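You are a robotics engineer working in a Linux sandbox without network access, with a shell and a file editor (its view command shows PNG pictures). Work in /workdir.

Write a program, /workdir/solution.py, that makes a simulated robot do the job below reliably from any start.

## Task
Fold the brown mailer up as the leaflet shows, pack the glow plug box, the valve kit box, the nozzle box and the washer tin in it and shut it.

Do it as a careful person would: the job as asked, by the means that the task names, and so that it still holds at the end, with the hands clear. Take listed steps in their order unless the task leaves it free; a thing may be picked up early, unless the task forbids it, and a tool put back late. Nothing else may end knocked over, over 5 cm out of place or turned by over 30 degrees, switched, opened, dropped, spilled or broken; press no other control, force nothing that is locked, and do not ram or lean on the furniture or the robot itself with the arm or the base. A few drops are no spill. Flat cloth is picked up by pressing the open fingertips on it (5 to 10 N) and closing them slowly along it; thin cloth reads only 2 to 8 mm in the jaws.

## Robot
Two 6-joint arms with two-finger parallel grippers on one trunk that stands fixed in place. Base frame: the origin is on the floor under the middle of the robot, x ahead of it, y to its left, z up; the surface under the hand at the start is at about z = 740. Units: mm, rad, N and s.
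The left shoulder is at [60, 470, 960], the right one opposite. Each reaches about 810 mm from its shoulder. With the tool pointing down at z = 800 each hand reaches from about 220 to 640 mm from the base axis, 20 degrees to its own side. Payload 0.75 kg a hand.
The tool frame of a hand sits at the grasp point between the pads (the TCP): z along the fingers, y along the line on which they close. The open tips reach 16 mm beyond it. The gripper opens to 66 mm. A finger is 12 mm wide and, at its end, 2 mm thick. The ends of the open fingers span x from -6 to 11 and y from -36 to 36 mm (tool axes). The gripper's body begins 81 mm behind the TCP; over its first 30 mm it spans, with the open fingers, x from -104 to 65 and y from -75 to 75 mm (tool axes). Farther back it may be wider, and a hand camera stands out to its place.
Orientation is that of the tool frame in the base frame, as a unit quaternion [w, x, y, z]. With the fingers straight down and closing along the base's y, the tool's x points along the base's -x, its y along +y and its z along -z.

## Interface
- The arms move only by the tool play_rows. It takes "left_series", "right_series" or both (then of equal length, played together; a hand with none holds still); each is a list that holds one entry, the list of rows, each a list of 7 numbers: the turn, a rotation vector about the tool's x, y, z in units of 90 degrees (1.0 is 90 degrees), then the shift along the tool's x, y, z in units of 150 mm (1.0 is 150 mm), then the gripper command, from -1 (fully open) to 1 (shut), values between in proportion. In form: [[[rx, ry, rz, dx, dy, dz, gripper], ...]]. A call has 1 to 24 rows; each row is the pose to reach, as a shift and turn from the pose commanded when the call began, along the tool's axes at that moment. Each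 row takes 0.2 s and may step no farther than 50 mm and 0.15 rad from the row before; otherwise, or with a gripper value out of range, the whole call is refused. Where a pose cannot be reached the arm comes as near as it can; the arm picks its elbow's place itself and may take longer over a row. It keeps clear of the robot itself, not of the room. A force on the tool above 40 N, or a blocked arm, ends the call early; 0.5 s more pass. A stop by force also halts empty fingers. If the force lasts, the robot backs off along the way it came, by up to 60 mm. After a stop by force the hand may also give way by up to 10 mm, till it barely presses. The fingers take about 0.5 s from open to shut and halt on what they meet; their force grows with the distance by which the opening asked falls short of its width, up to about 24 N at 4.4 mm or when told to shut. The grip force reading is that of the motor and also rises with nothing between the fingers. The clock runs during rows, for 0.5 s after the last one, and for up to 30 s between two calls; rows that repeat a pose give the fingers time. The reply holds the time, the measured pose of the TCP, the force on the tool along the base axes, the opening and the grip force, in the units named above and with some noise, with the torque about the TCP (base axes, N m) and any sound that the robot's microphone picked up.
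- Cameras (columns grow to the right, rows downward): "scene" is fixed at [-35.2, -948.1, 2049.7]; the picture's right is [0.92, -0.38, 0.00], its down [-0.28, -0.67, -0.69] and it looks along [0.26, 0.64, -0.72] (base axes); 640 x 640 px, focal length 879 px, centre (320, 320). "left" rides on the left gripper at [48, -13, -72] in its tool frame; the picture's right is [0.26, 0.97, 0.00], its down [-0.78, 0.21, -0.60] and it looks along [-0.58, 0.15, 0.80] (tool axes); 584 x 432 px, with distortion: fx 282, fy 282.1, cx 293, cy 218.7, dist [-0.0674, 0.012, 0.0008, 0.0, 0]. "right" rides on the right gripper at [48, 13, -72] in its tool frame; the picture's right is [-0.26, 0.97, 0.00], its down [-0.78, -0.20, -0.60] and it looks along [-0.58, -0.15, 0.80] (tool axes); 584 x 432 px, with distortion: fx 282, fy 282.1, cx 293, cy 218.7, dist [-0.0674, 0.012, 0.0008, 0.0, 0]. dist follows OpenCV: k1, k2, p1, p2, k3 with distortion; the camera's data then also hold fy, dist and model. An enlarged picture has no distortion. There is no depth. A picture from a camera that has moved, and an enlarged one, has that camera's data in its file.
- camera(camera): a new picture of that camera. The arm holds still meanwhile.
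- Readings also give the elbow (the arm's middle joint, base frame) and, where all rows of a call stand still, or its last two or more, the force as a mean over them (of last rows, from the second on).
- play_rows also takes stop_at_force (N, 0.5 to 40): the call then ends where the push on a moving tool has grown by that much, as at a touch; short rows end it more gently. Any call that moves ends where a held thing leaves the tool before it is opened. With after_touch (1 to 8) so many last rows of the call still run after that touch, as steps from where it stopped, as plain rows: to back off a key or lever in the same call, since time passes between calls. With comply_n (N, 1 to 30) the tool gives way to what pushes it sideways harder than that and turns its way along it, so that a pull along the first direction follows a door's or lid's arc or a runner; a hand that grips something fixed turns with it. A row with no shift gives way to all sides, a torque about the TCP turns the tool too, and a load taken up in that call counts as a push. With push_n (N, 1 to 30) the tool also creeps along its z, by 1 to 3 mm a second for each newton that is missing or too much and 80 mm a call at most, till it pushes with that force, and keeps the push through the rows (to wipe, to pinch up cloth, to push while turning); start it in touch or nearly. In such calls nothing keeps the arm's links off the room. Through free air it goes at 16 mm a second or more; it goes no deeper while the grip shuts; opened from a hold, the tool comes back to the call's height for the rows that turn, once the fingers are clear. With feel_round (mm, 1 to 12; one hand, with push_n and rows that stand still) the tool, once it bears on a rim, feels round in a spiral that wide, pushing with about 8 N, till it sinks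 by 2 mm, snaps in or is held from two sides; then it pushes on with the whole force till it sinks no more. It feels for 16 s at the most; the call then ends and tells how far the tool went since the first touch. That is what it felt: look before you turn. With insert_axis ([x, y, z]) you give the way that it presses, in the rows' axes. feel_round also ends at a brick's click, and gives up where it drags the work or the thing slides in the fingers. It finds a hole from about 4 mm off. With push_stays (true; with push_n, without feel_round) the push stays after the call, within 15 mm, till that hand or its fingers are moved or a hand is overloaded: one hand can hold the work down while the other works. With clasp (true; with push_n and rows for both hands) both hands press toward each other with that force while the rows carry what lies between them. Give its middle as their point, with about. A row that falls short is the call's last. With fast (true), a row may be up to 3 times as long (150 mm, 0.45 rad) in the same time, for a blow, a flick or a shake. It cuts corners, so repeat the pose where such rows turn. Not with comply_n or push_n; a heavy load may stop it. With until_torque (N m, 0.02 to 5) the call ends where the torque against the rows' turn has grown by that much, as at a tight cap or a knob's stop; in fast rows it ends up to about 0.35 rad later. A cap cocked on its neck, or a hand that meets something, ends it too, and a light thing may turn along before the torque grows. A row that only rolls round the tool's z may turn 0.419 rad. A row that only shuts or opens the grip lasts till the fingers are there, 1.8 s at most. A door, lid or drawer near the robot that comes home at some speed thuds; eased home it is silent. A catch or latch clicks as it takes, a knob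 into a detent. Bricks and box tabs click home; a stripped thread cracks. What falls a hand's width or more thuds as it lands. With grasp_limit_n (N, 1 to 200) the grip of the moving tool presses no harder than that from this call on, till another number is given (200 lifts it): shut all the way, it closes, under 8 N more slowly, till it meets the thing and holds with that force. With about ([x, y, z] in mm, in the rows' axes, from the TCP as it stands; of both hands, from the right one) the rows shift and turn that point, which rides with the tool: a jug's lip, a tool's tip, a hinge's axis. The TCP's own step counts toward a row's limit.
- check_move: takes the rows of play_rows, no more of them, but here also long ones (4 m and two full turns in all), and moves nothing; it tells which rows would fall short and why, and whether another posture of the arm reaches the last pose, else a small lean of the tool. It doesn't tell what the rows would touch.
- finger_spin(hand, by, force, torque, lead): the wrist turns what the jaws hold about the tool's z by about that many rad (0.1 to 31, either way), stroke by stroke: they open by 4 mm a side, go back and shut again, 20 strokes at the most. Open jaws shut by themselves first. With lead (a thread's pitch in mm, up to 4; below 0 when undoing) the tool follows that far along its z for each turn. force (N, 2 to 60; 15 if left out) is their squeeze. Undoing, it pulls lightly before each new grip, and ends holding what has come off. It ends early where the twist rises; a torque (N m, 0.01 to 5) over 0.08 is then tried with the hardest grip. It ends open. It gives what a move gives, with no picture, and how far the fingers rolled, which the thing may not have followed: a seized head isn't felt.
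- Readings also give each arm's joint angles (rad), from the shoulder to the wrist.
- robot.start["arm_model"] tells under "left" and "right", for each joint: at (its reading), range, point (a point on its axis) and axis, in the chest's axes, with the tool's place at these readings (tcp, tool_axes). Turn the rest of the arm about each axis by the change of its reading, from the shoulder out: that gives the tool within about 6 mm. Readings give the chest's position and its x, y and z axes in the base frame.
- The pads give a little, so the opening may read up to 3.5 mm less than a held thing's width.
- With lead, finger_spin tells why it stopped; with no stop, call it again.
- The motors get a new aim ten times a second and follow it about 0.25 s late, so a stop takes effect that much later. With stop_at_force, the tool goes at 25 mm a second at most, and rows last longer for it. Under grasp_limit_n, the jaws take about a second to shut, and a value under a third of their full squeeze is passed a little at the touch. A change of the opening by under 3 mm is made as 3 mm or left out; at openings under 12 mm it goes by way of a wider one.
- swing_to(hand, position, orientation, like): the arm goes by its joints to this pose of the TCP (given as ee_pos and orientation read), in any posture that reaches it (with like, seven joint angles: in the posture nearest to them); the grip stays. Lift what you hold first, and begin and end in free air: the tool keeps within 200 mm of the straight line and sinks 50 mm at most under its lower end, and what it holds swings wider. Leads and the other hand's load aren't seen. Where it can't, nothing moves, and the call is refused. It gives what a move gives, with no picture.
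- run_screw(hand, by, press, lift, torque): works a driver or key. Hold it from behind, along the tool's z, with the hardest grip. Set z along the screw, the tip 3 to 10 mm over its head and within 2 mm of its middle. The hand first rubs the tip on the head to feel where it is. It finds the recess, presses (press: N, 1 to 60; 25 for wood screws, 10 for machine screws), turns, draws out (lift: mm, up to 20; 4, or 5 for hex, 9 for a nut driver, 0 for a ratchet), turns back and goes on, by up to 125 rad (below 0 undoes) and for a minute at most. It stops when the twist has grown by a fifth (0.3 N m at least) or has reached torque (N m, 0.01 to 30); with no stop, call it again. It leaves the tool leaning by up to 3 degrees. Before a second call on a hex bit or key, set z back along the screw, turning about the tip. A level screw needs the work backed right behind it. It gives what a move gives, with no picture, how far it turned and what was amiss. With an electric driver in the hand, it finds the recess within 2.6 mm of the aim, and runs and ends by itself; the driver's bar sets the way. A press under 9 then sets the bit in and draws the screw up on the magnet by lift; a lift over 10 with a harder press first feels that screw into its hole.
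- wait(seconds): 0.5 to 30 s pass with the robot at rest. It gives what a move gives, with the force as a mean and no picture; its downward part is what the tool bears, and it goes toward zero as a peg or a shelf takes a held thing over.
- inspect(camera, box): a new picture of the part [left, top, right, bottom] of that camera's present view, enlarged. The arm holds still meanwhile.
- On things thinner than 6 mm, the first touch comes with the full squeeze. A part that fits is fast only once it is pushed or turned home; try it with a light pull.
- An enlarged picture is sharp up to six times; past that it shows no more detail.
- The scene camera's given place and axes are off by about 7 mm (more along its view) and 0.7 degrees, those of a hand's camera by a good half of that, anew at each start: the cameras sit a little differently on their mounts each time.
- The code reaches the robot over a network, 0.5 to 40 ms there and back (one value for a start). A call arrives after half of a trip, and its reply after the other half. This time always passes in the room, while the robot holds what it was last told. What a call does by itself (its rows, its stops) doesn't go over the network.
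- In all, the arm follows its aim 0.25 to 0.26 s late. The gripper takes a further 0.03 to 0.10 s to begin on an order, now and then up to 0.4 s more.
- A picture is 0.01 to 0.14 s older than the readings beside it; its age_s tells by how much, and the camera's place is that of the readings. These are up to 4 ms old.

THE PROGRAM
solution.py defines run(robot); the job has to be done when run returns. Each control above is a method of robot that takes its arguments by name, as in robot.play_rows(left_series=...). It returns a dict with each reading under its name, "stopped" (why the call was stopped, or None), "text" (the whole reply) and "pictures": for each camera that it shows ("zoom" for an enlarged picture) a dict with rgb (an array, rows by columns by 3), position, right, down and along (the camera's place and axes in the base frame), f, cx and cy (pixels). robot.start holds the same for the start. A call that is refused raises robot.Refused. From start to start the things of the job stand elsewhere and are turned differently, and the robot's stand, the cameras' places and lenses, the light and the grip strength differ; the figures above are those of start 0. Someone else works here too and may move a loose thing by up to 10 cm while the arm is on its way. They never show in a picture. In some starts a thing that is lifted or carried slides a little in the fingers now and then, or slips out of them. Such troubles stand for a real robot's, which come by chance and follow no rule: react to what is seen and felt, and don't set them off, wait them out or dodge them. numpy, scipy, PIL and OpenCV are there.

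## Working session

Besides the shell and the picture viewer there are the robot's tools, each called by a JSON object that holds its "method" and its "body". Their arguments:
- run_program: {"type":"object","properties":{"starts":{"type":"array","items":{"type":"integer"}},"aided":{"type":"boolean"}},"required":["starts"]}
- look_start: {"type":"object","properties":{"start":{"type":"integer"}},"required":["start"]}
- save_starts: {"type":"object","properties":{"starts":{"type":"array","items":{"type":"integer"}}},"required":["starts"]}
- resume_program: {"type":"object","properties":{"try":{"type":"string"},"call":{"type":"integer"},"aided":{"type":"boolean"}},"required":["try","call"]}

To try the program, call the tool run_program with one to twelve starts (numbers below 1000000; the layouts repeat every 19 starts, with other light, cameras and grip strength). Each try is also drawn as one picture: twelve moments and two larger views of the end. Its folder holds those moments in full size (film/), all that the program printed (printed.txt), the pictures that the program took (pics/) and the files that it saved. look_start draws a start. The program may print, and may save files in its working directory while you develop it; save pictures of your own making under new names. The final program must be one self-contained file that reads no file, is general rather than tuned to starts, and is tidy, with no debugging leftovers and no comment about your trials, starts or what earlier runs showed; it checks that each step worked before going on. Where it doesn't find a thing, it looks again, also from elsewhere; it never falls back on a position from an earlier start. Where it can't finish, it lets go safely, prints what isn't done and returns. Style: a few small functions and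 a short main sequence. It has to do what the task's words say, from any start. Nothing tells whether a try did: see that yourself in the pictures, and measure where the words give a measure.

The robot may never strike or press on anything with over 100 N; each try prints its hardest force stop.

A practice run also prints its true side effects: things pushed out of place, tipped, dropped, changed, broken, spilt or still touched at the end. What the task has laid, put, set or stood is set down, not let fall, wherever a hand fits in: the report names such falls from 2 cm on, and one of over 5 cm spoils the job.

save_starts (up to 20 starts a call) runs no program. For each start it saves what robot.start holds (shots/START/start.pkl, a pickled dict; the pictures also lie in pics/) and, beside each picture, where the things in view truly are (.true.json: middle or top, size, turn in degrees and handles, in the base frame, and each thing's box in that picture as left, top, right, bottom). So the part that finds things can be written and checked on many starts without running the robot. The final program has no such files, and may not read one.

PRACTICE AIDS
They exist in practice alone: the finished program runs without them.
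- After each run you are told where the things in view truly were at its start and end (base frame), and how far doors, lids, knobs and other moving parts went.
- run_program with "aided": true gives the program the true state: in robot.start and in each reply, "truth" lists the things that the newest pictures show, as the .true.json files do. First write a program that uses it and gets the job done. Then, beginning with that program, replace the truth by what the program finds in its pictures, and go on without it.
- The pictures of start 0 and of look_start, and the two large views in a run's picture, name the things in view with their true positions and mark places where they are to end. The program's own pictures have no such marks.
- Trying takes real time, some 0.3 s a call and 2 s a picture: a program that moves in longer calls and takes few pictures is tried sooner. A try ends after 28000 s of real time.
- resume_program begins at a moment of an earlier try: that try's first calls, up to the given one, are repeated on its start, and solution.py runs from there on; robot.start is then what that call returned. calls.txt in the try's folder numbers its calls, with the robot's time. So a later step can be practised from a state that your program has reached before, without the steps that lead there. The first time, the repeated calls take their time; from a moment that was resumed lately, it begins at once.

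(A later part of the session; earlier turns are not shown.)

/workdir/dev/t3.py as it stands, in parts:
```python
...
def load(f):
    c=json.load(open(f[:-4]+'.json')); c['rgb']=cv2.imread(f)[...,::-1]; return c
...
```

```bash
cd /workdir/dev; cat see.py; cat job.py
```

```text
def panels():
    """The blank's panels: parent, a point on the crease, the way from the crease to the far edge, and the outline."""
    def both(half):
        return half + [(x, -y) for x, y in half[::-1]]

    found = {"base": (None, (0, 0), (1, 0), both([(-54, 93), (54, 93)])),
             "front": ("base", (-54, 0), (-1, 0), both([(-112, 11), (-112, 91), (-54, 91)])),
             "back": ("base", (54, 0), (1, 0), both([(54, 91), (112, 91)])),
             "lid": ("back", (112, 0), (1, 0), both([(112, 83), (217, 83)])),
             "flap": ("lid", (217, 0), (1, 0), both([(217, 78), (250, 78), (263, 73), (268.5, 60)]))}
    ear = [(57, 90), (57, 141.5), (94, 141.5), (108, 116), (109.5, 90)]
    for s, side in ((1, "L"), (-1, "R")):
        for name, parent, x, y, outline in (
                ("front ear", "front", -83, 90, [(-x, y) for x, y in ear]), ("back ear", "back", 83, 90, ear),
                ("wing", "lid", 175, 82, [(113, 82), (121, 101), (132, 113), (145, 124), (158, 132), (193, 132), (209.5, 82)]),
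                ("outer", "base", 0, 93, [(-55.5, 93), (-55.5, 151), (55.5, 151), (55.5, 93)]),
                ("top", "outer" + side, 0, 151, [(-55.5, 151), (-52, 158), (52, 158), (55.5, 151)]),
                ("inner", "top" + side, 0, 158, [(-51.5, 158), (-49, 216.5), (49, 216.5), (51.5, 158)])):
            found[name + side] = (parent, (x, s * y), (0, s), [(x, s * y) for x, y in outline])
    return {name: (parent, vec(*at, 1.5), vec(*way, 0), cv2.convexHull(np.array(outline, "f4"))[:, 0].astype(float))
            for name, (parent, at, way, outline) in found.items()}


def rims(step=4):
    """Points along every panel's outline, with the outward direction and the panel's number."""
    rows = []
    for k, (_, _, _, outline) in enumerate(PANELS.values()):
        for a, b in zip(outline, np.roll(outline, -1, 0)):
            length = np.linalg.norm(b - a)
            t, n = (b - a) / length, max(1, int((length - 3) / step))
            rows += [(*(a + t * (1.5 + f * (length - 3))), 1.5, t[1], -t[0], 0, k) for f in (np.arange(n) + 0.5) / n]
    rows = np.array(rows)
    x, y = np.abs(rows[:, :2]).T
    rows = rows[~((rows[:, 0] < -111) & (y < 13) | (y > 216) & (x > 15) & (x < 41))]
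    return rows[:, :3], rows[:, 3:6], rows[:, 6].astype(int)


PANELS = panels()
NAMES = list(PANELS)
RIM, RIM_OUT, RIM_PANEL = rims()


class Mailer:
    """The place and axes of the mailer's base and the angle of each crease."""

    def __init__(self, p, R, angles=None):
        self.p, self.R, self.angles = p, R, dict(angles or dict.fromkeys(NAMES, 0.0))

    @property
    def bearing(self):
        return np.degrees(np.arctan2(self.R[1, 0], self.R[0, 0]))

    def at(self, x, y, z=0.0):
        return self.p + self.R @ vec(x, y, z)

    def bent(self, angles):
        return Mailer(self.p, self.R, {**self.angles, **angles})

    def frames(self):
        """For each panel the turn and shift that take it from the flat blank into the room."""
        found = {"base": (self.R, self.at(0, 0))}
        folds = turn([cross(way, UP) * np.radians(self.angles[name]) for name, (_, _, way, _) in PANELS.items()])
        for E, (name, (parent, crease, _, _)) in zip(folds[1:], list(PANELS.items())[1:]):
            R, t = found[parent]
            found[name] = (R @ E, t + R @ (crease - E @ crease))
        return np.array([f[0] for f in found.values()]), np.array([f[1] for f in found.values()])

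    def rim(self, eye):
        """The outline points on the faces turned to the eye, their outward directions and the faces' normals."""
        R, t = (a[RIM_PANEL] for a in self.frames())
        P, normal = np.einsum("nij,nj->ni", R, RIM) + t, R[:, :, 2]
        normal = normal * np.sign(((eye - P) * normal).sum(1))[:, None]
        return P + 1.5 * normal, np.einsum("nij,nj->ni", R, RIM_OUT), normal

    def meets(self, eye, P):
        """How far along the lines of sight through P the first panel lies (1 is at P)."""
        first = np.full(len(P), np.inf)
        for R, t, (_, _, _, outline) in zip(*self.frames(), PANELS.values()):
            e, d = (eye - t) @ R, (P - eye) @ R
            f = (1.5 + 1.5 * np.sign(e[2]) - e[2]) / (d[:, 2] + 1e-9)
            hit, side = (e + f[:, None] * d)[:, None, :2] - outline, np.roll(outline, -1, 0) - outline
            inside = (side[:, 0] * hit[..., 1] - side[:, 1] * hit[..., 0] > 0).all(1) & (f > 0)
            first = np.where(inside, np.minimum(first, f), first)
        return first


class View:
    """A picture and the place it was taken from."""

    def __init__(self, picture, pose=None):
        self.picture = picture
        axes = Rotation.from_matrix(np.c_[picture["right"], picture["down"], picture["along"]]).as_matrix()
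        self.p, self.R = pose or (vec(*picture["position"]), axes)
        self.rgb = cv2.GaussianBlur(picture["rgb"].astype("f4"), (0, 0), 0.7) + 8
        self.red = np.clip(np.log(self.rgb[..., 0] / self.rgb[..., 1]), -0.2, 0.25)
        glare = np.clip((self.rgb[..., 0] - 245) / 12, 0, 1) * np.clip((255 - self.rgb[..., 2]) / 25, 0, 1)
        self.red = np.where(glare > 0, np.maximum(self.red, 0.2 * glare), self.red).astype("f4")
        self.free = np.ones(self.red.shape, "f4")

    def project(self, P, pose=None):
        p, R = pose or (self.p, self.R)
        c, C = self.picture, (P - p) @ R
        x, y = C[..., 0] / np.maximum(C[..., 2], 1), C[..., 1] / np.maximum(C[..., 2], 1)
        k1, k2, p1, p2, k3 = c.get("dist", np.zeros(5))
        r = np.minimum(x * x + y * y, 3)
        f = 1 + r * (k1 + r * (k2 + r * k3))
        x, y = x * f + 2 * p1 * x * y + p2 * (r + 2 * x * x), y * f + p1 * (r + 2 * y * y) + 2 * p2 * x * y
        return np.stack([c["cx"] + c["f"] * x - 0.5, c["cy"] + c.get("fy", c["f"]) * y - 0.5], -1)

    def hide_fingers(self, p, R, opening):
        for s in (1, -1):
            corners = p + (FINGER * vec(1, s, 1) + vec(0, s * opening / 2, 0)) @ R.T
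            hull = cv2.convexHull(self.project(corners).clip(-3000, 3000).astype("i4"))
            cv2.fillConvexPoly(self.free, hull, 0)
        self.free = cv2.erode(self.free, np.ones((17, 17)))

    def chart(self, middle, half, cell, z=TABLE):
        """The pixels that show a square of the level plane z; rows run along x and columns along y."""
        g = np.arange(-half, half, cell)
        return self.project(np.stack(np.broadcast_arrays(middle[0] + g[:, None], middle[1] + g, z), -1))


def sample(image, uv):
    uv = np.asarray(uv, "f4").reshape(len(uv), -1, 2)
    return cv2.remap(image, uv[..., 0], uv[..., 1], cv2.INTER_LINEAR)


def visible(view, mailer):
    """Which outline points can be seen, and which of them stand against something else than card."""
    P, out, normal = mailer.rim(view.p)
    ray = (P - view.p) / np.linalg.norm(P - view.p, axis=1)[:, None]
    slant = -(ray * normal).sum(1)
    seen = (sample(view.free, view.project(P))[:, 0] > 0.99) & (mailer.meets(view.p, P) > 0.985) & (slant > 0.15)
    behind = mailer.meets(view.p, P + out * (4 / np.maximum(slant, 0.4))[:, None])
    return seen & (behind > 1.04), np.isinf(behind)


def edges(view, mailer, reach):
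    """Searches across the outline for the picture's edge: its pixels, their normals and how clear it is."""
    seen, clear = visible(view, mailer)
    index = np.flatnonzero(seen & (clear | (reach <= 4)))
    P, out, normal = (a[index] for a in mailer.rim(view.p))
    if len(index) < 5:
        return index, P[:, :2], P[:, :2], np.zeros(len(index))
    uv = view.project(P)
    t = view.project(P + cross(out, normal)) - uv
    n = t[:, ::-1] * (1, -1) / np.linalg.norm(t, axis=1)[:, None]
    n *= np.sign((n * (view.project(P + out) - uv)).sum(1))[:, None]
    s = np.arange(-reach - 3.5, reach + 3.6, 0.5)
    line = uv[:, None] + s[:, None] * n[:, None]
    rgb, red, free, s = sample(view.rgb, line), sample(view.red, line), sample(view.free, line), s[7:-7]
    a, b = rgb[:, 5:-9], rgb[:, 9:-5]
    step = np.linalg.norm(a - b, axis=2) / (np.linalg.norm(rgb[:, 2:-12] + rgb[:, 12:-2], axis=2) + 100) * 2
    gate = np.where(clear[index, None], np.clip((red[:, :-14] - red[:, 14:]) / 0.2, 0, 1), 0.6)
    score = step * gate * free[:, :-14] * free[:, 14:] * (1 - 0.3 * (s / reach) ** 2)
    i, k = np.arange(len(index)), score.argmax(1).clip(1, len(s) - 2)
    bend = np.minimum(step[i, k - 1] - 2 * step[i, k] + step[i, k + 1], -1e-6)
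    shift = s[k] + np.clip(0.25 * (step[i, k - 1] - step[i, k + 1]) / bend, -0.3, 0.3)
    return index, uv + shift[:, None] * n, n, np.clip(score[i, k] / 0.06 - 0.6, 0, 1)


def settle(misses, x, weight, noise):
    """A robust Gauss-Newton step on parameters of unit spread; gives them and the misses that remain."""
    e = misses(x)
    J = np.stack([(misses(x + d) - e) / 1e-3 for d in np.eye(len(x)) * 1e-3], 1)
    for _ in range(4):
        w = weight / (1 + (e / noise) ** 2) ** 2 / (2 * noise) ** 2
        d = -np.linalg.solve(J.T @ (J * w[:, None]) + np.eye(len(x)), J.T @ (w * e) + x)
        x, e = x + d, e + J @ d
    return x, e


def fit(view, first, doubts, reaches, spread=(20, 20, 1.5, 0.005, 0.005, 0.1)):
    """Moves the mailer and the creases named in doubts (degrees) till the outline lies on the picture's edges."""
    spread = np.r_[spread, list(doubts.values())]
    x = np.zeros(len(spread))

    def model(x):
        x = x * spread
        angles = {**first.angles, **{name: first.angles[name] + d for name, d in zip(doubts, x[6:])}}
        return Mailer(first.p + x[:3], turn(x[3:6]) @ first.R, angles)

    for reach in reaches:
        index, uv, n, weight = edges(view, model(x), reach)
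        x, e = settle(lambda x: ((view.project(model(x).rim(view.p)[0][index]) - uv) * n).sum(1), x, weight, max(reach / 4, 0.6))
    view.matched = (index, (weight > 0.3) & (np.abs(e) < 1.5))
    return model(x), view.matched[1].sum() / max(len(index), 60)


def fit_lens(arm, pictures):
    """Finds how the camera truly sits on the hand from the outline of the open fingers."""
    view, spread = View({**pictures[0], "rgb": np.max([p["rgb"] for p in pictures], 0)}), np.repeat([3.5, 0.005], 3)
    lines = (((-5, 0, 0), (10, 0, 0), 0.15, 0.85), ((5, 2.4, 0), (0.21, 0.4, -1), 2, 30), ((-5, 0, 0), (-0.35, 0.09, -1), 2, 30))
    P, along = np.array([[(vec(*p) + vec(0, arm.opening / 2, 0) + k * vec(*d)) * (1, s, 1), vec(*d) * (1, s, 1)]
                         for s in (1, -1) for p, d, a, b in lines for k in np.linspace(a, b, 9)]).transpose(1, 0, 2)
    x, lens = np.zeros(6), lambda x: (arm.mount[0] + x[:3] * spread[:3], turn(x[3:] * spread[3:]) @ arm.mount[1])
    for reach in (40, 25, 15, 8, 4, 3, 2):
        uv = view.project(P, lens(x))
        n = (view.project(P + along / 10, lens(x)) - uv)[:, ::-1] * (1, -1)
        n *= (np.sign((n * (uv - uv.reshape(2, -1, 2).mean(1).repeat(27, 0))).sum(1)) / np.linalg.norm(n, axis=1))[:, None]
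        s = np.arange(-reach - 1, reach + 1.1, 0.25)
        light = sample(view.rgb.max(2), uv[:, None] + s[:, None] * n[:, None])
        rise = light[:, 8:] - light[:, :-8]
        uv = uv + s[4:-4][rise.argmax(1), None] * n
        x, e = settle(lambda x: ((view.project(P, lens(x)) - uv) * n).sum(1), x, rise.max(1) > 15, max(reach / 4, 0.4))
    if (np.abs(e) < 1).mean() < 0.7:
        raise Failed(f"the {arm.name} fingers were not found in the picture")
    arm.lens = lens(x)


def search(view, mailer, middle, half, turns):
    """Where the mailer's flat parts match the red-to-green steps of the table's plane best."""
    uv = view.chart(middle, half + 300, 4, TABLE + 3)
    chart, known = sample(view.red, uv), sample(view.free, uv)
    chart = cv2.GaussianBlur((np.where(np.abs(chart) > 0.249, 0.1, chart) * known).astype("f4"), (0, 0), 1.2)
    level, sky, best = Mailer(np.zeros(3), np.eye(3), mailer.angles), vec(0, 0, 1e5), (-np.inf,)
    P, out, _ = level.rim(sky)
    lone = np.isinf(level.meets(sky, P + 7 * out)) & (P[:, 2] < 6)
    for angle in turns:
        pattern = np.zeros((151, 151), "f4")
        for sign in (1, -1):
            np.add.at(pattern, tuple(np.round(((P - sign * 7 * out)[lone] @ Rz(angle).T)[:, :2] / 4 + 75).astype(int).T), sign)
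        match = cv2.matchTemplate(chart, pattern, cv2.TM_CCORR)
        i, j = np.unravel_index(match.argmax(), match.shape)
        best = max(best, (match[i, j], middle[0] - half + 4 * i, middle[1] - half + 4 * j, angle))
    return Mailer(vec(*best[1:3], TABLE), Rz(best[3]), mailer.angles)


def hand(lean=0.0, toward=0.0, spin=0.0):
    """Tool axes: the body leans toward a bearing and, unleaned, the camera's side faces the bearing spin."""
    return turn(Rz(toward) @ vec(0, np.radians(lean), 0)) @ Rz(spin + 180) @ DOWN


class Job(Rig):
    """The robot with what it knows of the mailer."""

    def __init__(self, robot):
        super().__init__(robot)
        self.mailer, self.arm = None, self.left

    def picture(self, arm):
        view = View(self.robot.camera(camera=arm.name)["pictures"][arm.name])
        R = view.R @ arm.mount[1].T
        arm.raw = arm.solve(view.p - R @ arm.mount[0], R, arm.raw)[0]
        view.p, view.R = arm.eye(arm.q)
        view.hide_fingers(*arm.pose, arm.opening)
        return view

    def station(self, arm, target, R, distance):
        """The tip's place from which the camera has the target a little above the middle of its picture."""
        return target - R @ (arm.mount[0] + distance * arm.mount[1] @ vec(0, -0.17, 0.985))

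    def reaches(self, arm, p, R):
        return arm.solve(p, R)[1] > 0.1


def find_mailer(job):
    for arm in job.arms:
        job.swing(arm, vec(300, arm.side * 440, 1020), hand(0, 0, 180))
    for _ in range(3):
        view = View(job.robot.camera(camera="scene")["pictures"]["scene"])
        rough = search(view, Mailer(None, None), (420, 100), 400, np.arange(-180, 180, 4.0))
        mailer, quality = fit(view, rough, {}, (8, 5, 3, 2), (30, 30, 0.1, 0.012, 0.012, 0.1))
        if quality > 0.45:
            job.mailer = Mailer(mailer.p, Rz(mailer.bearing))
            return
    raise Failed("the flat mailer was not found")


def solve_zeros(arm, sights, first):
    """Fits the joints' zero errors and the mailer's place to the sights."""
    def model(x):
        return Mailer(first.p + vec(*x[6:8], 0) * 50, Rz(x[8] * 10) @ first.R)

    def misses(x):
        mailer, out = model(x), [x]
        for raw, p, R in sights:
            p1, R1 = arm.eye(raw + x[:6] * 0.05)
            out += [(p1 + R1 @ p - mailer.at(50, 0)) / 0.8, rotvec(R1 @ R @ mailer.R.T) / 0.004]
        return np.concatenate(out)

    x = least_squares(misses, np.zeros(9), loss="soft_l1", f_scale=2).x
    arm.zero = x[:6] * 0.05
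    return model(x), np.abs(misses(x)[9:]).max()


def calibrate(job, arm):
    """Learns the arm's errors from pictures of the flat blank taken in several postures."""
    sights, pictures = [], []
    for lean, toward, spin in ((20, 180, 0), (0, 0, 180), (35, 90, 270), (0, 0, 90), (40, 0, 180), (0, 0, 270),
                               (35, 270, 90), (25, 0, 90), (20, 90, 180)):
        R = job.mailer.R @ hand(lean, toward, spin)
        p = job.station(arm, job.mailer.at(50, 0), R, 290)
        if p[2] < TABLE + 110 or not job.reaches(arm, p, R):
            continue
        job.swing(arm, p, R)
        view = job.picture(arm)
        pictures.append(view.picture)
        rough = search(view, job.mailer, job.mailer.p, 140, job.mailer.bearing + np.arange(-12, 13, 1.5))
        for reaches in ((24, 16, 10, 6, 4, 3, 2), (40, 30, 24, 16, 10, 6, 4, 3, 2)):
            seen, quality = fit(view, rough, {}, reaches, (20, 20, 15, 0.06, 0.06, 0.06))
            if quality > 0.7:
                sights.append((arm.raw, view.R.T @ (seen.at(50, 0) - view.p), view.R.T @ seen.R))
                if len(sights) > 2:
                    fit_lens(arm, pictures)
                job.mailer, worst = solve_zeros(arm, sights, job.mailer)
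                log('cal', lean, toward, spin, round(quality, 2), job.mailer.p, round(job.mailer.bearing, 1), round(worst, 1), arm.zero*1000, arm.lens[0]-arm.mount[0])
                break
    arm.aim = arm.q
```

```bash
cd /workdir/dev; cat fold.py; cat dbg.py; cat mk.sh; cat m4.py; cat lg.sh l2.sh
```

```text
def block(near, far, step=7):
    """Points filling a tapered block given by two rectangles (z, x from, x to, y from, y to)."""
    points = []
    for f in np.linspace(0, 1, int(abs(far[0] - near[0]) / step) + 2):
        z, x0, x1, y0, y1 = vec(*near) * (1 - f) + vec(*far) * f
        xs, ys = (np.linspace(a, b, int((b - a) / step) + 2) for a, b in ((x0, x1), (y0, y1)))
        points += [(x, y, z) for x in xs for y in ys if f in (0, 1) or x in (x0, x1) or y in (y0, y1)]
    return np.array(points)


JAW = np.vstack([block((0, -5, 5, 0, 2.4), (-62, -28, 20, 5, 27)), block((-68, -30, 25, 5, 27), (-88, -22, 17, 5, 27), 12)])
BODY = np.vstack([block((z0, *span), (z1, *span), 14) for z0, z1, *span in (
    (-88, -115, -22, 17, -75, 75), (-87, -108, 30, 61, -25, 25), (-113, -235, -40, 15, -28, 28), (-112, -153, -115, -50, -24, 24))])


def depth_in(mailer, P, skip=()):
    """The distance of the nearest of the points from the mailer's panels, those in skip aside."""
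    least = np.inf
    for name, R, t in zip(NAMES, *mailer.frames()):
        if name not in skip and (abs(R[2, 2]) < 0.99 or (R @ PANELS[name][1] + t)[2] > TABLE + 12):
            outline, L = PANELS[name][3], (P - t) @ R
            side = np.roll(outline, -1, 0) - outline
            out = side[:, ::-1] * (1, -1) / np.linalg.norm(side, axis=1)[:, None]
            beyond = (L[:, :2] @ out.T - (outline * out).sum(1)).max(1).clip(0)
            least = min(least, np.hypot(beyond, L[:, 2] - 1.5).min() - 1.5)
    return least


class Crease:
    """Coordinates at a crease: x points the way the panel lies when flat, y along the crease, z to the inside."""

    def __init__(self, mailer, name):
        parent, at, way, outline = PANELS[name]
        R, t = (a[NAMES.index(parent)] for a in mailer.frames())
        self.p, self.R = R @ at + t, R @ np.c_[way, cross(UP, way), UP]
        self.angle, self.width = mailer.angles[name], ((outline - at[:2]) @ way[:2]).max()

    def point(self, x, y, z=0.0, angle=0.0):
        return self.p + self.R @ Ry(-angle) @ vec(x, y, z)

    def axes(self, roll, lean, flip):
        """Tool axes with the jaws across the crease, rolled about it and leaning along it."""
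        return self.R @ Ry(-roll) @ Rx(lean) @ Rz(90 * flip) @ DOWN


def look(job, doubts, arm=None, spread=(8, 8, 3, 0.01, 0.01, 0.03), reaches=(24, 16, 10, 6, 4, 3, 2)):
    view = job.picture(arm or job.arm)
    m, quality = fit(view, job.mailer, doubts, reaches, spread)
    log('look', round(quality, 2), view.matched[1].sum(), job.mailer.R.T @ (m.p - job.mailer.p), round(m.bearing - job.mailer.bearing, 1), {k: round(m.angles[k]) for k in doubts})
    overlay(view, m, '%03d' % job.robot.n)
    job.mailer = m


def strain(arm, ways, like):
    """How near the waypoints bring the arm to the limits of its joints."""
    cost, q = 0.2 * (like[4] < 0), like
    for p, R, *_ in ways:
        before, (q, room) = q, arm.solve(p, R, q)
        if room < 0.08 or abs(q[4]) < 0.2 or before is not like and np.abs(q - before).max() > 1.3:
            return np.inf
        cost = max(cost, 1 - room / 0.5, 1 - abs(q[4]) / 0.7)
    return cost


def crowding(ways, mailers, touched, berth=4):
    """How near the hand comes to the table, the robot's stand and the panels that it is not meant to touch."""
    clear = np.inf
    for (p, R, gap, *_), mailer in zip(ways, mailers):
        body = p + BODY @ R.T
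        jaws = np.vstack([p + (JAW + vec(0, gap / 2, 0)) * (1, s, 1) @ R.T for s in (1, -1)])
        clear = min(clear, (body[:, 2].min() - TABLE - 6) / 20, np.maximum(body[:, 0] - 195, body[:, 2] - 835).min() / 20,
                    depth_in(mailer, body) / 15, depth_in(mailer, jaws, touched) / berth,
                    (jaws[:, 2].min() - TABLE) / berth if berth > 4 else 1)
    return 3 * max(0, 1 - clear) ** 2


def choose(arm, build, options, touched=()):
    """The option that suits the arm best, with the joint angles it begins at. Each option begins with its own cost."""
    best = (8, None, None)
    for own, *option in sorted(options):
        if own >= best[0]:
            break
        ways, mailers = build(*option)
        cost, bend = min((own + strain(arm, ways, np.full(6, bend)), bend) for bend in (1, -1))
        if cost < best[0] and (cost := cost + crowding(ways, mailers, touched)) < best[0]:
            best = (cost, option, arm.solve(*ways[0][:2], np.full(6, bend))[0])
    log('choose', round(best[0], 2), best[1])
    if best[1] is None:
        raise Failed(f"the {arm.name} hand has no way to get there")
    return best[1:]


def stroke(width, start, back, most, goal):
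    """Rows of (crease angle, roll, opening) for one finger raising a panel while the other stays back behind the crease."""
    anchor, rows, grip = vec(-back, 0, 1.5), [], max(0, width * np.sin(np.radians(start)) - 1)
    for angle in np.r_[np.arange(start, goal, 4.0), goal]:
        edge, outward = Ry(-angle) @ vec(width, 0, -1.5) - anchor, Ry(-angle) @ -UP
        rolling = np.degrees(np.arctan2(edge[2], edge[0]) - np.arcsin(min(1, (grip - 0.5) / np.linalg.norm(edge))))
        roll = min(most, max(rolling, angle - max(start, 84), most * (angle - start) / max(115 - start, 25) - 2))
        across, up = Ry(-roll)[:, 0], Ry(-roll)[:, 2]
        gap = max(edge @ across - 0.09 * edge @ up, (1.5 - anchor @ outward) / (across @ outward) if angle - roll > 80 else 0)
        jammed = rolling > most and angle - roll < 33
        short = angle - roll > 88 and roll == most and np.linalg.norm(anchor + gap * across) < 17
        if rows and (jammed or short or edge @ across < 7 or gap < 14):
            break
        rows.append((angle, roll, gap))
    return rows


def lever(job, name, places, goal, press=24, hold=0, touched=(), squeeze=None):
    """One stroke that bends a panel toward the goal angle. Places are (cost, spot along the crease, lean)."""
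    arm, start = job.arm, job.mailer.angles[name]

    def pose(roll, gap, press=0, up=0, squeeze=0):
        anchor = c.point(-back, spot - up * np.tan(np.radians(lean)), 1.5 + up + 5 * abs(np.sin(np.radians(lean))))
        return anchor + c.R @ Ry(-roll) @ vec(gap / 2, 0, 0), c.axes(roll, lean, flip), gap - squeeze, -press * c.R[:, 2]

    def build(*option):
        nonlocal spot, lean, flip, most
        spot, lean, flip, most = option
        rows = stroke(c.width, start, back, most, goal)
        rows = [rows[k] for k in np.linspace(0, len(rows) - 1, 4).astype(int)]
        after = job.mailer.bent({name: max(start, 0.555 * (rows[-1][0] - 9))})
        return ([pose(0, 66, 0, top + 25)] + [pose(*row[1:]) for row in rows] + [pose(0, 66), pose(0, 66, 0, 62)],
                [job.mailer] + [job.mailer.bent({name: row[0]}) for row in rows] + [after] * 2)

    c = Crease(job.mailer, name)
    top = c.width * np.sin(np.radians(start))
    back, spot, lean, flip, most = min(c.width + 8, 63.5 - (c.width + start / 12) * np.cos(np.radians(start)) - start / 30), 0, 0, 0, 0
    options = [(own + abs(m - (50 if start < 40 else 38)) / 15, s, l, f, m) for own, s, l in places for f in (1, -1) for m in (50, 44, 38, 32)]
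    (spot, lean, flip, most), like = choose(arm, build, options, [name, name + ' earL', name + ' earR', *touched])
    rows = stroke(c.width, start, back, most, goal)
    go(job, arm, arm.solve(*pose(-2, 66, 0, top + 25)[:2], like)[0])
    look(job, {})
    c = Crease(job.mailer, name)
    level = 0
    job.move(arm, pose(1, 66, 0, 6))
    if start < 4:
        heights = []
        for roll, end in ((-7, 1), (2, -1)):
            job.move(arm, pose(roll, 66, 0, 6 - roll / 2), pose(roll, 66, 0, max(0, -roll - 2.6) * 1.15), pose(roll, 66, 9, max(0, -roll - 2.6) * 1.15), step=4, rest=1)
            p, R = arm.pose
            heights.append((p + R[:, 1] * np.sign(R[:, 1] @ c.R[:, 0]) * end * 33 - c.p) @ c.R[:, 2]); dbg(job, 'feel')
        level = np.degrees((heights[0] - heights[1]) / 64) + 0.5
        log('heights', np.array(heights), level)
    job.move(arm, pose(level + 1, 66), pose(level, 66, press), step=4, rest=1); dbg(job, 'down')
    job.move(arm, pose(level, rows[0][2], press, 0, 5), step=2, rest=2, grasp_limit_n=squeeze or (8 if start < 4 else 14)); dbg(job, 'shut')
    for part in np.array_split(rows, min(len(rows), PARTS[0])):
        job.move(arm, *[pose(roll, gap, press, 0, 4 if angle - roll < 45 else 2) for angle, roll, gap in part], step=8); log(part[-1], arm.opening, arm.reply[arm.name+'_finger_force'])
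    if hold: job.take(job.robot.wait(seconds=hold))
    dbg(job, 'peak')
    roll = rows[-1][1]
    job.move(arm, pose(roll, rows[-1][2], 12), pose(roll / 2, 66, 12), pose(0, 66, 6), pose(0, 66), step=12, grasp_limit_n=200)
    job.move(arm, pose(0, 66, 0, 62))


def go(job, arm, q):
    """Takes the hand to joint angles above the work, by the lowest clear way."""
    def path(a, b, step):
        n = int(np.abs(b - a) @ vec(18, 18, 13, 8, 8, 8) / step) + 1
        return [a + (b - a) * k / n for k in range(1, n + 1)]

    def crowded(lift):
        raised = [arm.aim - lift, q - lift]
        ways = [(*arm.chain(a)[:2], arm.gap) for a in path(arm.aim, raised[0], 2) + path(*raised, 2.5) + path(raised[1], q, 2)[:-1]]
        return crowding(ways, [job.mailer] * len(ways), (), 25) + lift[1]

    lift = min((vec(0, a, -a * b, 0, 0, 0) for a, b in ((0, 0), (0.12, 0), (0.25, 0), (0.4, 0), (0.3, 0.5), (0.55, 0.5))), key=crowded)
    rows = lambda a, b: [(x, arm.gap, np.zeros(3)) for x in path(a, b, 1)]
    if np.abs(q - arm.aim).sum() < 1.2:
        job.play({arm: rows(arm.aim, arm.aim - lift) + rows(arm.aim - lift, q - lift) + rows(q - lift, q) + rows(q, q)})
        return
    if lift.any():
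        job.play({arm: rows(arm.aim, arm.aim - lift)})
    job.swing(arm, *arm.chain(q - lift)[:2], q)
    job.play({arm: rows(arm.aim, q) + rows(q, q)})


import json
np.set_printoptions(precision=1, suppress=True, linewidth=200)
def log(*a):
    with open('log.txt', 'a') as f: print(*a, file=f)
ABBR = lambda n: ''.join(w[0] for w in n.replace('brown mailer ', '').split()).upper()
JOBS = [None]
class Spy:
    def __init__(s, robot, n): s.robot, s.n, s.start, s.Refused, s.T, s.scene, s.line = robot, n, robot.start, robot.Refused, {}, None, ''
    def __getattr__(s, name):
        def call(**k):
            try: r = getattr(s.robot, name)(**k)
            except s.Refused as e:
                log('  REFUSED', name, e); raise
            s.n += 1; s.last = r
            if 'scene' in r.get('pictures', {}): s.scene = r['pictures']['scene']
            extra = [l for l in r['text'].split('\n') if l and not l.startswith(('left_', 'right_', 'chest', 'clock', 'left joints', 'right joints', 'stops so'))]
            if (extra or r['stopped']) and name not in ('camera', 'inspect'): log('  TXT', s.n, r.get('clock'), extra, r['stopped'])
            if r.get('truth'):
                T = {t['name']: t for t in r['truth']}; s.T.update(T); b = T.get('brown mailer')
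                line = ' '.join('%s=%.0f' % (ABBR(n), t['now']) for n, t in sorted(T.items()) if 'now' in t and abs(t['now']) > .5) + ' ' + str(b and (*b['centre'], b['yaw']+90, b['tilt']))
                new = {ABBR(n): t['now'] for n, t in s.T.items() if 'now' in t}; old = s.line or {}
                if b: new.update(x=b['centre'][0], y=b['centre'][1], z=b['centre'][2], yaw=b['yaw']+90, tilt=b['tilt'])
                ch = {k: v for k, v in new.items() if abs(v - old.get(k, 0)) > (2.5 if v > 20 else 1.5)}
                if ch: log('   #%d' % s.n, ' '.join('%s=%.0f' % kv for kv in ch.items()))
                s.line = {**old, **ch}
            return r
        return call
def cam(job, c=None): job.robot.camera(camera=c or job.arm.name)
def zoom(job, P, size):
    s = job.robot
    if s.scene is None: s.camera(camera='scene')
    c = s.scene; d = np.asarray(P, float)-c['position']; z = d@c['along']
    u, v = c['cx']+c['f']*(d@c['right'])/z, c['cy']+c['f']*(d@c['down'])/z; w = size/2*c['f']/z
    u = np.clip(u, w, 640-w); v = np.clip(v, w, 640-w)
    s.inspect(camera='scene', box=[int(u-w), int(v-w), int(u+w), int(v+w)])
def show(job, tag='', arm=None):
    arm = arm or job.arm; m = job.mailer; p, R = arm.pose; pa, Ra = arm.chain(arm.aim)[:2]; r = arm.reply; h = R[:, 1]*arm.opening/2
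    log(tag, r['clock'], 'tips', m.R.T@(p+h-m.at(0, 0)), m.R.T@(p-h-m.at(0, 0)), 'err', m.R.T@(p-pa), 'F', m.R.T@np.array(r.get(arm.name+'_mean force', r[arm.name+'_wrist_force'])), 'T', m.R.T@np.array(r[arm.name+'_torque'])*10, 'op', arm.opening, r[arm.name+'_finger_force'])
def overlay(view, m, tag):
    im = np.ascontiguousarray(view.picture['rgb'][..., ::-1]); im = (255*(im/255.)**.8).astype('u1')
    idx, ok = view.matched
    for (u, v), o in zip(view.project(m.rim(view.p)[0][idx]), ok): cv2.circle(im, (int(u*16), int(v*16)), 14, (255, 255, 0) if o else (0, 0, 255), -1, cv2.LINE_AA, 4)
    cv2.imwrite('ov_%s.jpg' % tag, im)
def plain(o):
    if isinstance(o, np.ndarray): return {'@': o.tolist()}
    if isinstance(o, tuple): return {'()': [plain(x) for x in o]}
    if isinstance(o, list): return [plain(x) for x in o]
    if isinstance(o, dict): return {k: plain(v) for k, v in o.items()}
    return o.item() if isinstance(o, np.generic) else o
def unplain(o):
    if isinstance(o, list): return [unplain(x) for x in o]
    if not isinstance(o, dict): return o
    return np.array(o['@']) if '@' in o else tuple(unplain(x) for x in o['()']) if '()' in o else {k: unplain(v) for k, v in o.items()}
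ARMKEYS = 'q0 limits points axes R0 p0 zero lean load cmd aim gap mount lens wrist links'.split()
def mark(job, name):
    st = dict(n=job.robot.n, arms=[{k: getattr(a, k) for k in ARMKEYS} for a in job.arms], place=(job.mailer.p, job.mailer.R), angles=job.mailer.angles, arm=job.arm.name,
              more={k: v for k, v in vars(job).items() if k not in ('robot', 'left', 'right', 'arms', 'arm', 'mailer', 'heard')})
    json.dump(plain(st), open('mark_%s.json' % name, 'w')); log('== mark', name, job.robot.n, job.robot.last.get('clock'))
def begin(robot):
    st = unplain(globals().get('STATE'))
    spy = Spy(robot, st['n'] if st else 0); spy.last = robot.start
    if not st:
        JOBS[0] = Job(spy); return JOBS[0]
    job = JOBS[0] = Job.__new__(Job); job.robot, job.heard, job.arms = spy, '', []
    for name, d in zip(('left', 'right'), st['arms']):
        a = Arm.__new__(Arm); a.name, a.side = name, 1 if name == 'left' else -1; vars(a).update(d)
        if 'links' not in d:
            t, _, _, (_, s, e, _, w, _) = a.chain(np.zeros(6)); u = e-s; a.wrist, a.links = t-w, (np.linalg.norm(u), np.linalg.norm(w-e), np.arctan2(u[0], u[2]))
        a.read(robot.start); job.arms.append(a)
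    job.left, job.right = job.arms; job.arm = getattr(job, st['arm']); job.mailer = Mailer(*st['place'], st['angles']); vars(job).update(st['more'])
    return job
TRUE = {'front': 'front wall', 'back': 'back wall', 'lid': 'lid', 'flap': 'tuck flap'}
for s_, w_ in (('L', 'left'), ('R', 'right')):
    TRUE.update({k+s_: w_+' '+v for k, v in {'front ear': 'front ear', 'back ear': 'back ear', 'wing': 'lid wing', 'outer': 'outer wall', 'top': 'wall top', 'inner': 'inner wall'}.items()})
def truth(job):
    for k, v in TRUE.items():
        t = job.robot.T.get('brown mailer '+v)
        if t: job.mailer.angles[k] = t['now']
DEBUG = []
def dbg(job, tag):
    if tag in DEBUG: show(job, tag)
    if tag+'!' in DEBUG: show(job, tag); cam(job)
PARTS = [2, 8]
#!/bin/bash
# mk.sh main.py [run mark]
cd /workdir/dev; cat base.py see.py job.py $(ls fold.py pack.py 2>/dev/null) dbg.py $1 > /workdir/solution.py
if [ -n "$2" ]; then d=$(ls -d /workdir/runs/$2* | head -1); python3 -c "
import json; s=json.load(open('$d/mark_$3.json')); open('/workdir/solution.py','a').write('\nSTATE = %r\n'%s); print('$(basename $d)', s['n'])"; fi
python3 -m py_compile /workdir/solution.py; rm -rf /workdir/__pycache__
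def T(job, *names): return [job.robot.T.get('brown mailer ' + n, {}).get('now') for n in names]
def run(robot):
    job = begin(robot); arm = job.arm; m = job.mailer; w0 = m.angles['back']
    def pose(wall, gap, up=0, lift=0, pitch=12, dx=0):
        c = Crease(job.mailer, 'back'); R = c.R @ Ry(pitch - (wall - w0)) @ hand(0, 0, 180)
        return c.point(58 + 45, 82, 1.5 + 14, wall) - up * R[:, 2] + lift * UP + c.R[:, 0] * dx, R, gap
    go(job, arm, arm.solve(*pose(w0, 30, 75)[:2])[0]); look(job, {}, spread=(15, 15, 3, .01, .01, .05))
    job.move(arm, pose(w0, 30), step=10)
    job.move(arm, pose(w0, 0), rest=3, grasp_limit_n=200); log(arm.opening, arm.reply['left_finger_force'])
    for wall in (15, 22, 30, 45, 60, 80):
        job.move(arm, pose(wall, 0, 0, 3), step=8); log(wall, T(job, 'back wall', 'lid', 'left lid wing'), arm.opening)
    zoom(job, job.mailer.at(50, 0, 40), 400); mark(job, 'w2')
#!/bin/bash
d=$(ls -d /workdir/runs/${1:-}* | tail -1); sed -E 's/ +/ /g; s/\[ /[/g; s/\.0([ ,)])/\1/g; s/\. / /g' $d/log.txt | cut -c1-${2:-150}
#!/bin/bash
/workdir/dev/lg.sh "$1" ${2:-130} | paste -sd'|' | sed 's/|choose/\nchoose/g; s/| #[0-9]*/;/g'
```

```bash
cd /workdir/dev; cat fake.py; cat mont.py; cat m1.py m2.py m3.py; ls ../pics ../runs/023_start0 ../runs/036_start0; cat ../shots/0/pics/000_scene.true.json 2>/dev/null | python3 -c "
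import json,sys
d=json.load(sys.stdin)
for t in (d if isinstance(d,list) else d.get('things',d)): print(t)
" | cut -c1-330
```

```text
# dry run of solution.py against a kinematic stand-in that draws what the program believes
import sys,pickle,json,numpy as np,os,cv2,traceback
os.makedirs('/tmp/fk',exist_ok=True); os.chdir('/tmp/fk'); open('log.txt','w').close()
ns={}; exec(compile(open('/workdir/solution.py').read(),'/workdir/solution.py','exec'),ns)
from scipy.spatial.transform import Rotation as Rot
class Fake:
    class Refused(Exception): pass
    def __init__(s,n):
        s.start=pickle.load(open(f'/workdir/shots/{n}/start.pkl','rb')); s.things=json.load(open(f'/workdir/shots/{n}/pics/000_scene.true.json'))['things']
        t=[t for t in s.things if t['name']=='brown mailer'][0]; s.place=(*t['centre'][:2],t['yaw']+90)
        s.r={k:v for k,v in s.start.items() if k!='pictures'}; s.A={h:ns['Arm'](h,s.start) for h in ('left','right')}; s.t=0; s.calls=0; s.pics=0; s.trail=[]
        st=ns['unplain'](ns.get('STATE'))
        if st:
            for h,d in zip(('left','right'),st['arms']): s.A[h].raw=d['aim']-d['zero']; s.set(h,*d['cmd']); s.r[h+'_opening']=d['gap']
            s.start.update(s.r)
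    def set(s,h,p,R,q=None):
        a=s.A[h]; a.cmd=(p,R); q,m=a.solve(p+R@ns['TIP'],R,a.raw if q is None else q); a.raw=q
        job=ns['JOBS'][0]
        if job is not None:
            b=getattr(job,h)
            if not hasattr(b,'fix'): pass
        s.r[h+'_joint angles']=np.insert(q,2,0).tolist(); s.r[h+'_ee_pos']=p.tolist(); s.r[h+'_orientation']=np.roll(Rot.from_matrix(R).as_quat(),1).tolist()
    def rep(s):
        job=ns['JOBS'][0]; s.calls+=1; s.r['clock']=round(s.t,1); s.r['text']='clock'; s.r['stopped']=None
        for a in job.arms: p,R=a.chain(a.aim-a.zero)[:2]; s.r[a.name+'_ee_pos']=(p-R@ns['TIP']).tolist(); s.r[a.name+'_orientation']=np.roll(Rot.from_matrix(R).as_quat(),1).tolist(); s.r[a.name+'_joint angles']=np.insert(a.aim-a.zero,2,0).tolist(); s.r[a.name+'_opening']=max(s.r[a.name+'_opening'],2.5)
        return dict(s.r)
    def play_rows(s,left_series=None,right_series=None,**k):
        for h,S in (('left',left_series),('right',right_series)):
            if S is None: continue
            p0,R0=s.A[h].cmd; pp,RR=p0,R0; n=len(S[0])
            for row in S[0]:
                p=p0+R0@np.array(row[3:6])*150; R=R0@Rot.from_rotvec(np.array(row[:3])*np.pi/2).as_matrix()
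                assert np.linalg.norm(p-pp)<50 and Rot.from_matrix(RR.T@R).magnitude()<.15,('step',p-pp,Rot.from_matrix(RR.T@R).magnitude())
                pp,RR=p,R; s.r[h+'_opening']=33*(1-row[6])
            s.set(h,p,R)
        s.t+=.5+.2*n; return s.rep()
    def swing_to(s,hand,position,orientation,like=None):
        s.set(hand,np.array(position),Rot.from_quat(np.roll(orientation,-1)).as_matrix(),np.delete(like,2)); s.t+=2; return s.rep()
    def wait(s,seconds): s.t+=seconds; return s.rep()
    def camera(s,camera):
        job=ns['JOBS'][0]; pic=dict(s.start['pictures'][camera]); s.pics+=1
        if camera!='scene':
            a=getattr(job,camera); p,R=a.chain(a.raw)[:2]; p,R=p+R@a.mount[0],R@a.mount[1]; pic.update(position=p.tolist(),right=R[:,0],down=R[:,1],along=R[:,2])
            m=job.mailer if any(job.mailer.angles.values()) or ns.get('STATE') or np.linalg.norm(job.mailer.p[:2]-s.place[:2])>30 else ns['Mailer'](np.r_[s.place[:2],740],ns['Rz'](s.place[2]))
            v=ns['View'](pic,a.eye(a.q) if ns.get('STATE') or m is job.mailer else None); im=np.zeros_like(pic['rgb']); im[:]=(85,125,95); polys=[]
            for R,t,(_,_,_,o) in zip(*m.frames(),ns['PANELS'].values()):
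                o=np.concatenate([np.linspace(a,b,8,endpoint=False) for a,b in zip(o,np.roll(o,-1,0))])
                z=1.5+1.5*np.sign(((v.p-t)@R)[2]-1.5); P=np.c_[o,np.full(len(o),z)]@R.T+t; polys.append((P[:,2].max()>746,-np.linalg.norm(P.mean(0)-v.p),v.project(P),.6+.4*abs(R[:,2]@[.3,.4,.87])))
            for _,_,uv,k in sorted(polys,key=lambda p:p[:2]): cv2.fillPoly(im,[(uv.clip(-2000,2000)*16).astype('i4')],(205*k,165*k,120*k),cv2.LINE_AA,4)
            pic['rgb']=im
        return dict(clock=s.t,text='',stopped=None,pictures={camera:pic})
    def inspect(s,camera,box): return dict(clock=s.t,text='',stopped=None,pictures={'zoom':s.start['pictures'][camera]})
for n in sys.argv[1:]:
    ns['JOBS'][0]=None; ns['fit_lens']=lambda *a:None; f=Fake(int(n))
    try: ns['run'](f); print('ok',n,f.calls,'calls',f.pics,'pics',round(f.t),'s')
    except Exception as e: print(n,'FAILED',''.join(traceback.format_exception(e)[-(4 if len(sys.argv)<3 else 1):]).strip())
import sys,glob,cv2,numpy as np,os
# usage: mont.py run_dir|last pattern cols cell [from to]
d=sys.argv[1]
if d=='last': d=sorted(glob.glob('/workdir/runs/*'))[-1]
elif not os.path.isdir(d): d=glob.glob('/workdir/runs/'+d+'*')[0]
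fs=sorted(glob.glob(d+'/pics/'+sys.argv[2]+'.png')); fs=[f for f in fs if '/000_' not in f]
cols=int(sys.argv[3]); cell=int(sys.argv[4])
if len(sys.argv)>5:
    if ',' in sys.argv[5]: fs=[fs[int(i)] for i in sys.argv[5].split(',') if i]
    else: fs=fs[int(sys.argv[5]):(int(sys.argv[6]) if len(sys.argv)>6 else None)]
ims=[]
for f in fs:
    im=cv2.imread(f); s=cell/max(im.shape[:2]); im=cv2.resize(im,None,fx=s,fy=s,interpolation=cv2.INTER_AREA)
    g=float(os.environ.get('GAMMA',0.75)); im=(255*(im/255.)**g).astype('u1')
    o=np.zeros((int(cell*.74)+1 if all("left" in x or "right" in x for x in fs) else cell,cell,3),"u1"); o[:im.shape[0],:im.shape[1]]=im[:cell,:cell]; cv2.putText(o,os.path.basename(f)[:-4],(3,14),0,.45,(0,255,255)); ims.append(o)
while len(ims)%cols: ims.append(ims[0]*0)
cv2.imwrite('/workdir/pics/m.png',np.vstack([np.hstack(ims[i:i+cols]) for i in range(0,len(ims),cols)])); print(len(fs),d)
def run(robot):
    job = begin(robot)
    find_mailer(job); log(job.mailer.p)
    calibrate(job, job.left); mark(job, 'cal')
    for spin in (157.5, 67.5):
        p = vec(330, 150, 900); R = hand(43, 67.5, spin) if spin < 100 else hand(43, 67.5, spin)
        job.swing(job.left, p, R); zoom(job, p - R[:, 2]*80, 330); log('pose', job.left.pose[0].tolist(), job.left.pose[1].tolist())
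def run(robot):
    import pickle
    job = begin(robot); arm = job.left; rng = np.random.default_rng(1); S = []
    while len(S) < 44:
        lean, toward, spin = rng.uniform(0, 55), rng.uniform(0, 360), rng.uniform(0, 360)
        R = job.mailer.R @ hand(lean, toward, spin)
        if (R @ arm.mount[1])[2, 2] > -0.62: continue
        p = job.station(arm, job.mailer.at(rng.uniform(10, 80), rng.uniform(-50, 50)), R, rng.uniform(230, 330))
        if p[2] < TABLE + 110 or (p - 200 * R[:, 2])[0] < 270 or not job.reaches(arm, p, R): continue
        try: job.swing(arm, p, R)
        except robot.Refused: continue
        for rep in range(2 if len(S) % 5 == 0 else 1):
            if rep:
                q = arm.aim; s = -arm.lean
                job.play({arm: [(q - s * .04, 66, np.zeros(3))] * 2 + [(q - s * .02, 66, np.zeros(3)), (q, 66, np.zeros(3))]})
            view, seen = job.picture(arm), Mailer(job.mailer.place)
            seen.place = vec(*search(view, seen, seen.place, 60, seen.place[2] + np.arange(-6, 7, 1.5))[1])
            k = fit(view, seen, {}, (24, 16, 10, 6, 4, 3, 2, 2), camera=(15, 0.06), place=(0.01, 0.01, 0.01))
            S.append(dict(raw=arm.raw, p=view.R.T @ (seen.at(50, 0) - view.p), R=view.R.T @ seen.R, k=k, n=view.matched[1].sum(), lean=arm.lean, rep=rep, cam=View(view.picture).p, camR=View(view.picture).R))
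    pickle.dump(S, open('S.pkl', 'wb'))
def run(robot):
    job = begin(robot); PARTS[:] = 3, 8; DEBUG[:] = ['peak!']
    corners = [(l / 60, s * 90, -s * l) for s in (1, -1) for l in (20, 26, 32, 38, 44)]
    for k in range(4):
        if 5 < job.mailer.angles['back'] < 86:
            lever(job, 'back', corners, 168, hold=3); cam(job); truth(job)
            if 'ake' in str(type(robot)): job.mailer.angles['back'] = [25, 64, 88, 90][k]
            mark(job, 'b%d' % (k + 2))
    zoom(job, job.mailer.at(0, 0, 40), 450); mark(job, 'three')
../pics:
m.png
rect.png
scenes0.png
scenes1.png
scenes2.png
scenes3.png
scenes4.png

../runs/023_start0:
calls.txt
film.png
log.txt
mark_three.json
mark_two.json
ov_090.jpg
ov_102.jpg
ov_114.jpg
ov_128.jpg
ov_140.jpg
ov_152.jpg
ov_164.jpg
ov_178.jpg
ov_190.jpg
ov_202.jpg
ov_214.jpg
ov_226.jpg
printed.txt
solution.py

../runs/036_start0:
calls.txt
film.png
log.txt
mark_w2.json
ov_231.jpg
printed.txt
solution.py
{'name': 'brown mailer', 'centre': [368.0, 226.0, 741.0], 'size': [186.0, 108.0, 3.0], 'yaw': -86.0, 'tilt': 0, 'foot_top_z': [740.0, 743.0], 'box': [242, 291, 327, 367]}
{'name': 'glow plug box', 'centre': [544.0, -130.0, 762.0], 'size': [104.0, 22.0, 20.0], 'yaw': -83.0, 'tilt': 0, 'foot_top_z': [752.0, 772.0], 'box': [423, 400, 466, 450]}
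{'name': 'brown mailer inside', 'top': [372.0, 227.0, 743.0], 'size': [142.0, 81.0], 'yaw': -86.0}
{'name': 'valve kit box', 'centre': [478.0, -105.0, 761.0], 'size': [62.0, 36.0, 18.0], 'yaw': -83.0, 'tilt': 0, 'foot_top_z': [752.0, 770.0], 'box': [388, 407, 423, 444]}
{'name': 'nozzle box', 'centre': [362.0, -106.0, 762.0], 'size': [58.0, 26.0, 20.0], 'yaw': -89.0, 'tilt': 0, 'foot_top_z': [752.0, 772.0], 'box': [338, 428, 361, 463]}
{'name': 'washer tin', 'centre': [418.0, -182.0, 761.0], 'size': [43.0, 43.0, 18.0], 'yaw': -86.0, 'tilt': 0, 'foot_top_z': [752.0, 770.0], 'box': [382, 456, 407, 481]}
{'name': 'spares board', 'centre': [452.0, -137.0, 746.0], 'size': [170.0, 260.0, 12.0], 'yaw': -86.0, 'tilt': 0, 'foot_top_z': [740.0, 752.0], 'box': [324, 389, 487, 514]}
{'name': 'blue cloth', 'centre': [396.0, -345.0, 758.0], 'corners': [[305.0, -364.0, 742.0], [381.0, -428.0, 765.0], [513.0, -305.0, 751.0], [369.0, -260.0, 755.0]], 'top_z': 798.0, 'own_corners': [[513.0, -305.0, 751.0], [476.0, -386.0, 741.0], [299.0, -335.0, 741.0], [396.0, -254.0, 748.0]], 'lies_open': 0.26, 'box': [368, 505
{'name': 'brown mailer right front ear', 'centre': [294.0, 108.0, 741.0], 'handles': [[299.0, 90.0, 741.0]], 'moves': 'turns', 'axis': [-1.0, -0.07, 0.0], 'pivot': [290.0, 131.0, 741.0], 'now': -0.0, 'shut_open': [90.0, 0.0], 'box': [253, 367, 287, 392]}
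{'name': 'brown mailer right outer wall', 'centre': [376.0, 104.0, 741.0], 'moves': 'turns', 'axis': [-1.0, -0.07, 0.0], 'pivot': [374.0, 133.0, 741.0], 'now': -0.0, 'shut_open': [90.0, 0.0], 'box': [279, 351, 323, 386]}
{'name': 'brown mailer right wall top', 'centre': [378.0, 72.0, 741.0], 'moves': 'turns', 'axis': [-1.0, -0.07, 0.0], 'pivot': [377.0, 75.0, 741.0], 'now': 0.0, 'shut_open': [90.0, 0.0]}
{'name': 'brown mailer front wall', 'centre': [285.0, 221.0, 741.0], 'moves': 'turns', 'axis': [-0.07, 1.0, 0.0], 'pivot': [314.0, 223.0, 741.0], 'now': 0.0, 'shut_open': [90.0, 0.0], 'box': [217, 308, 278, 377]}
{'name': 'brown mailer right inner wall', 'centre': [380.0, 40.0, 741.0], 'handles': [[381.0, 20.0, 741.0]], 'moves': 'turns', 'axis': [-1.0, -0.07, 0.0], 'pivot': [378.0, 69.0, 741.0], 'now': 0.0, 'shut_open': [90.0, 0.0], 'box': [336, 382, 354, 400]}
{'name': 'brown mailer right back ear', 'centre': [456.0, 118.0, 741.0], 'handles': [[454.0, 100.0, 741.0]], 'moves': 'turns', 'axis': [-1.0, -0.07, 0.0], 'pivot': [457.0, 142.0, 741.0], 'now': 0.0, 'shut_open': [90.0, 0.0]}
{'name': 'brown mailer back wall', 'centre': [451.0, 232.0, 741.0], 'moves': 'turns', 'axis': [0.07, -1.0, 0.0], 'pivot': [421.0, 230.0, 741.0], 'now': -0.0, 'shut_open': [90.0, 0.0], 'box': [290, 283, 332, 346]}
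{'name': 'brown mailer left front ear', 'centre': [279.0, 335.0, 741.0], 'handles': [[281.0, 353.0, 741.0]], 'moves': 'turns', 'axis': [1.0, 0.07, 0.0], 'pivot': [278.0, 311.0, 741.0], 'now': -0.0, 'shut_open': [90.0, 0.0], 'box': [215, 294, 241, 316]}
```

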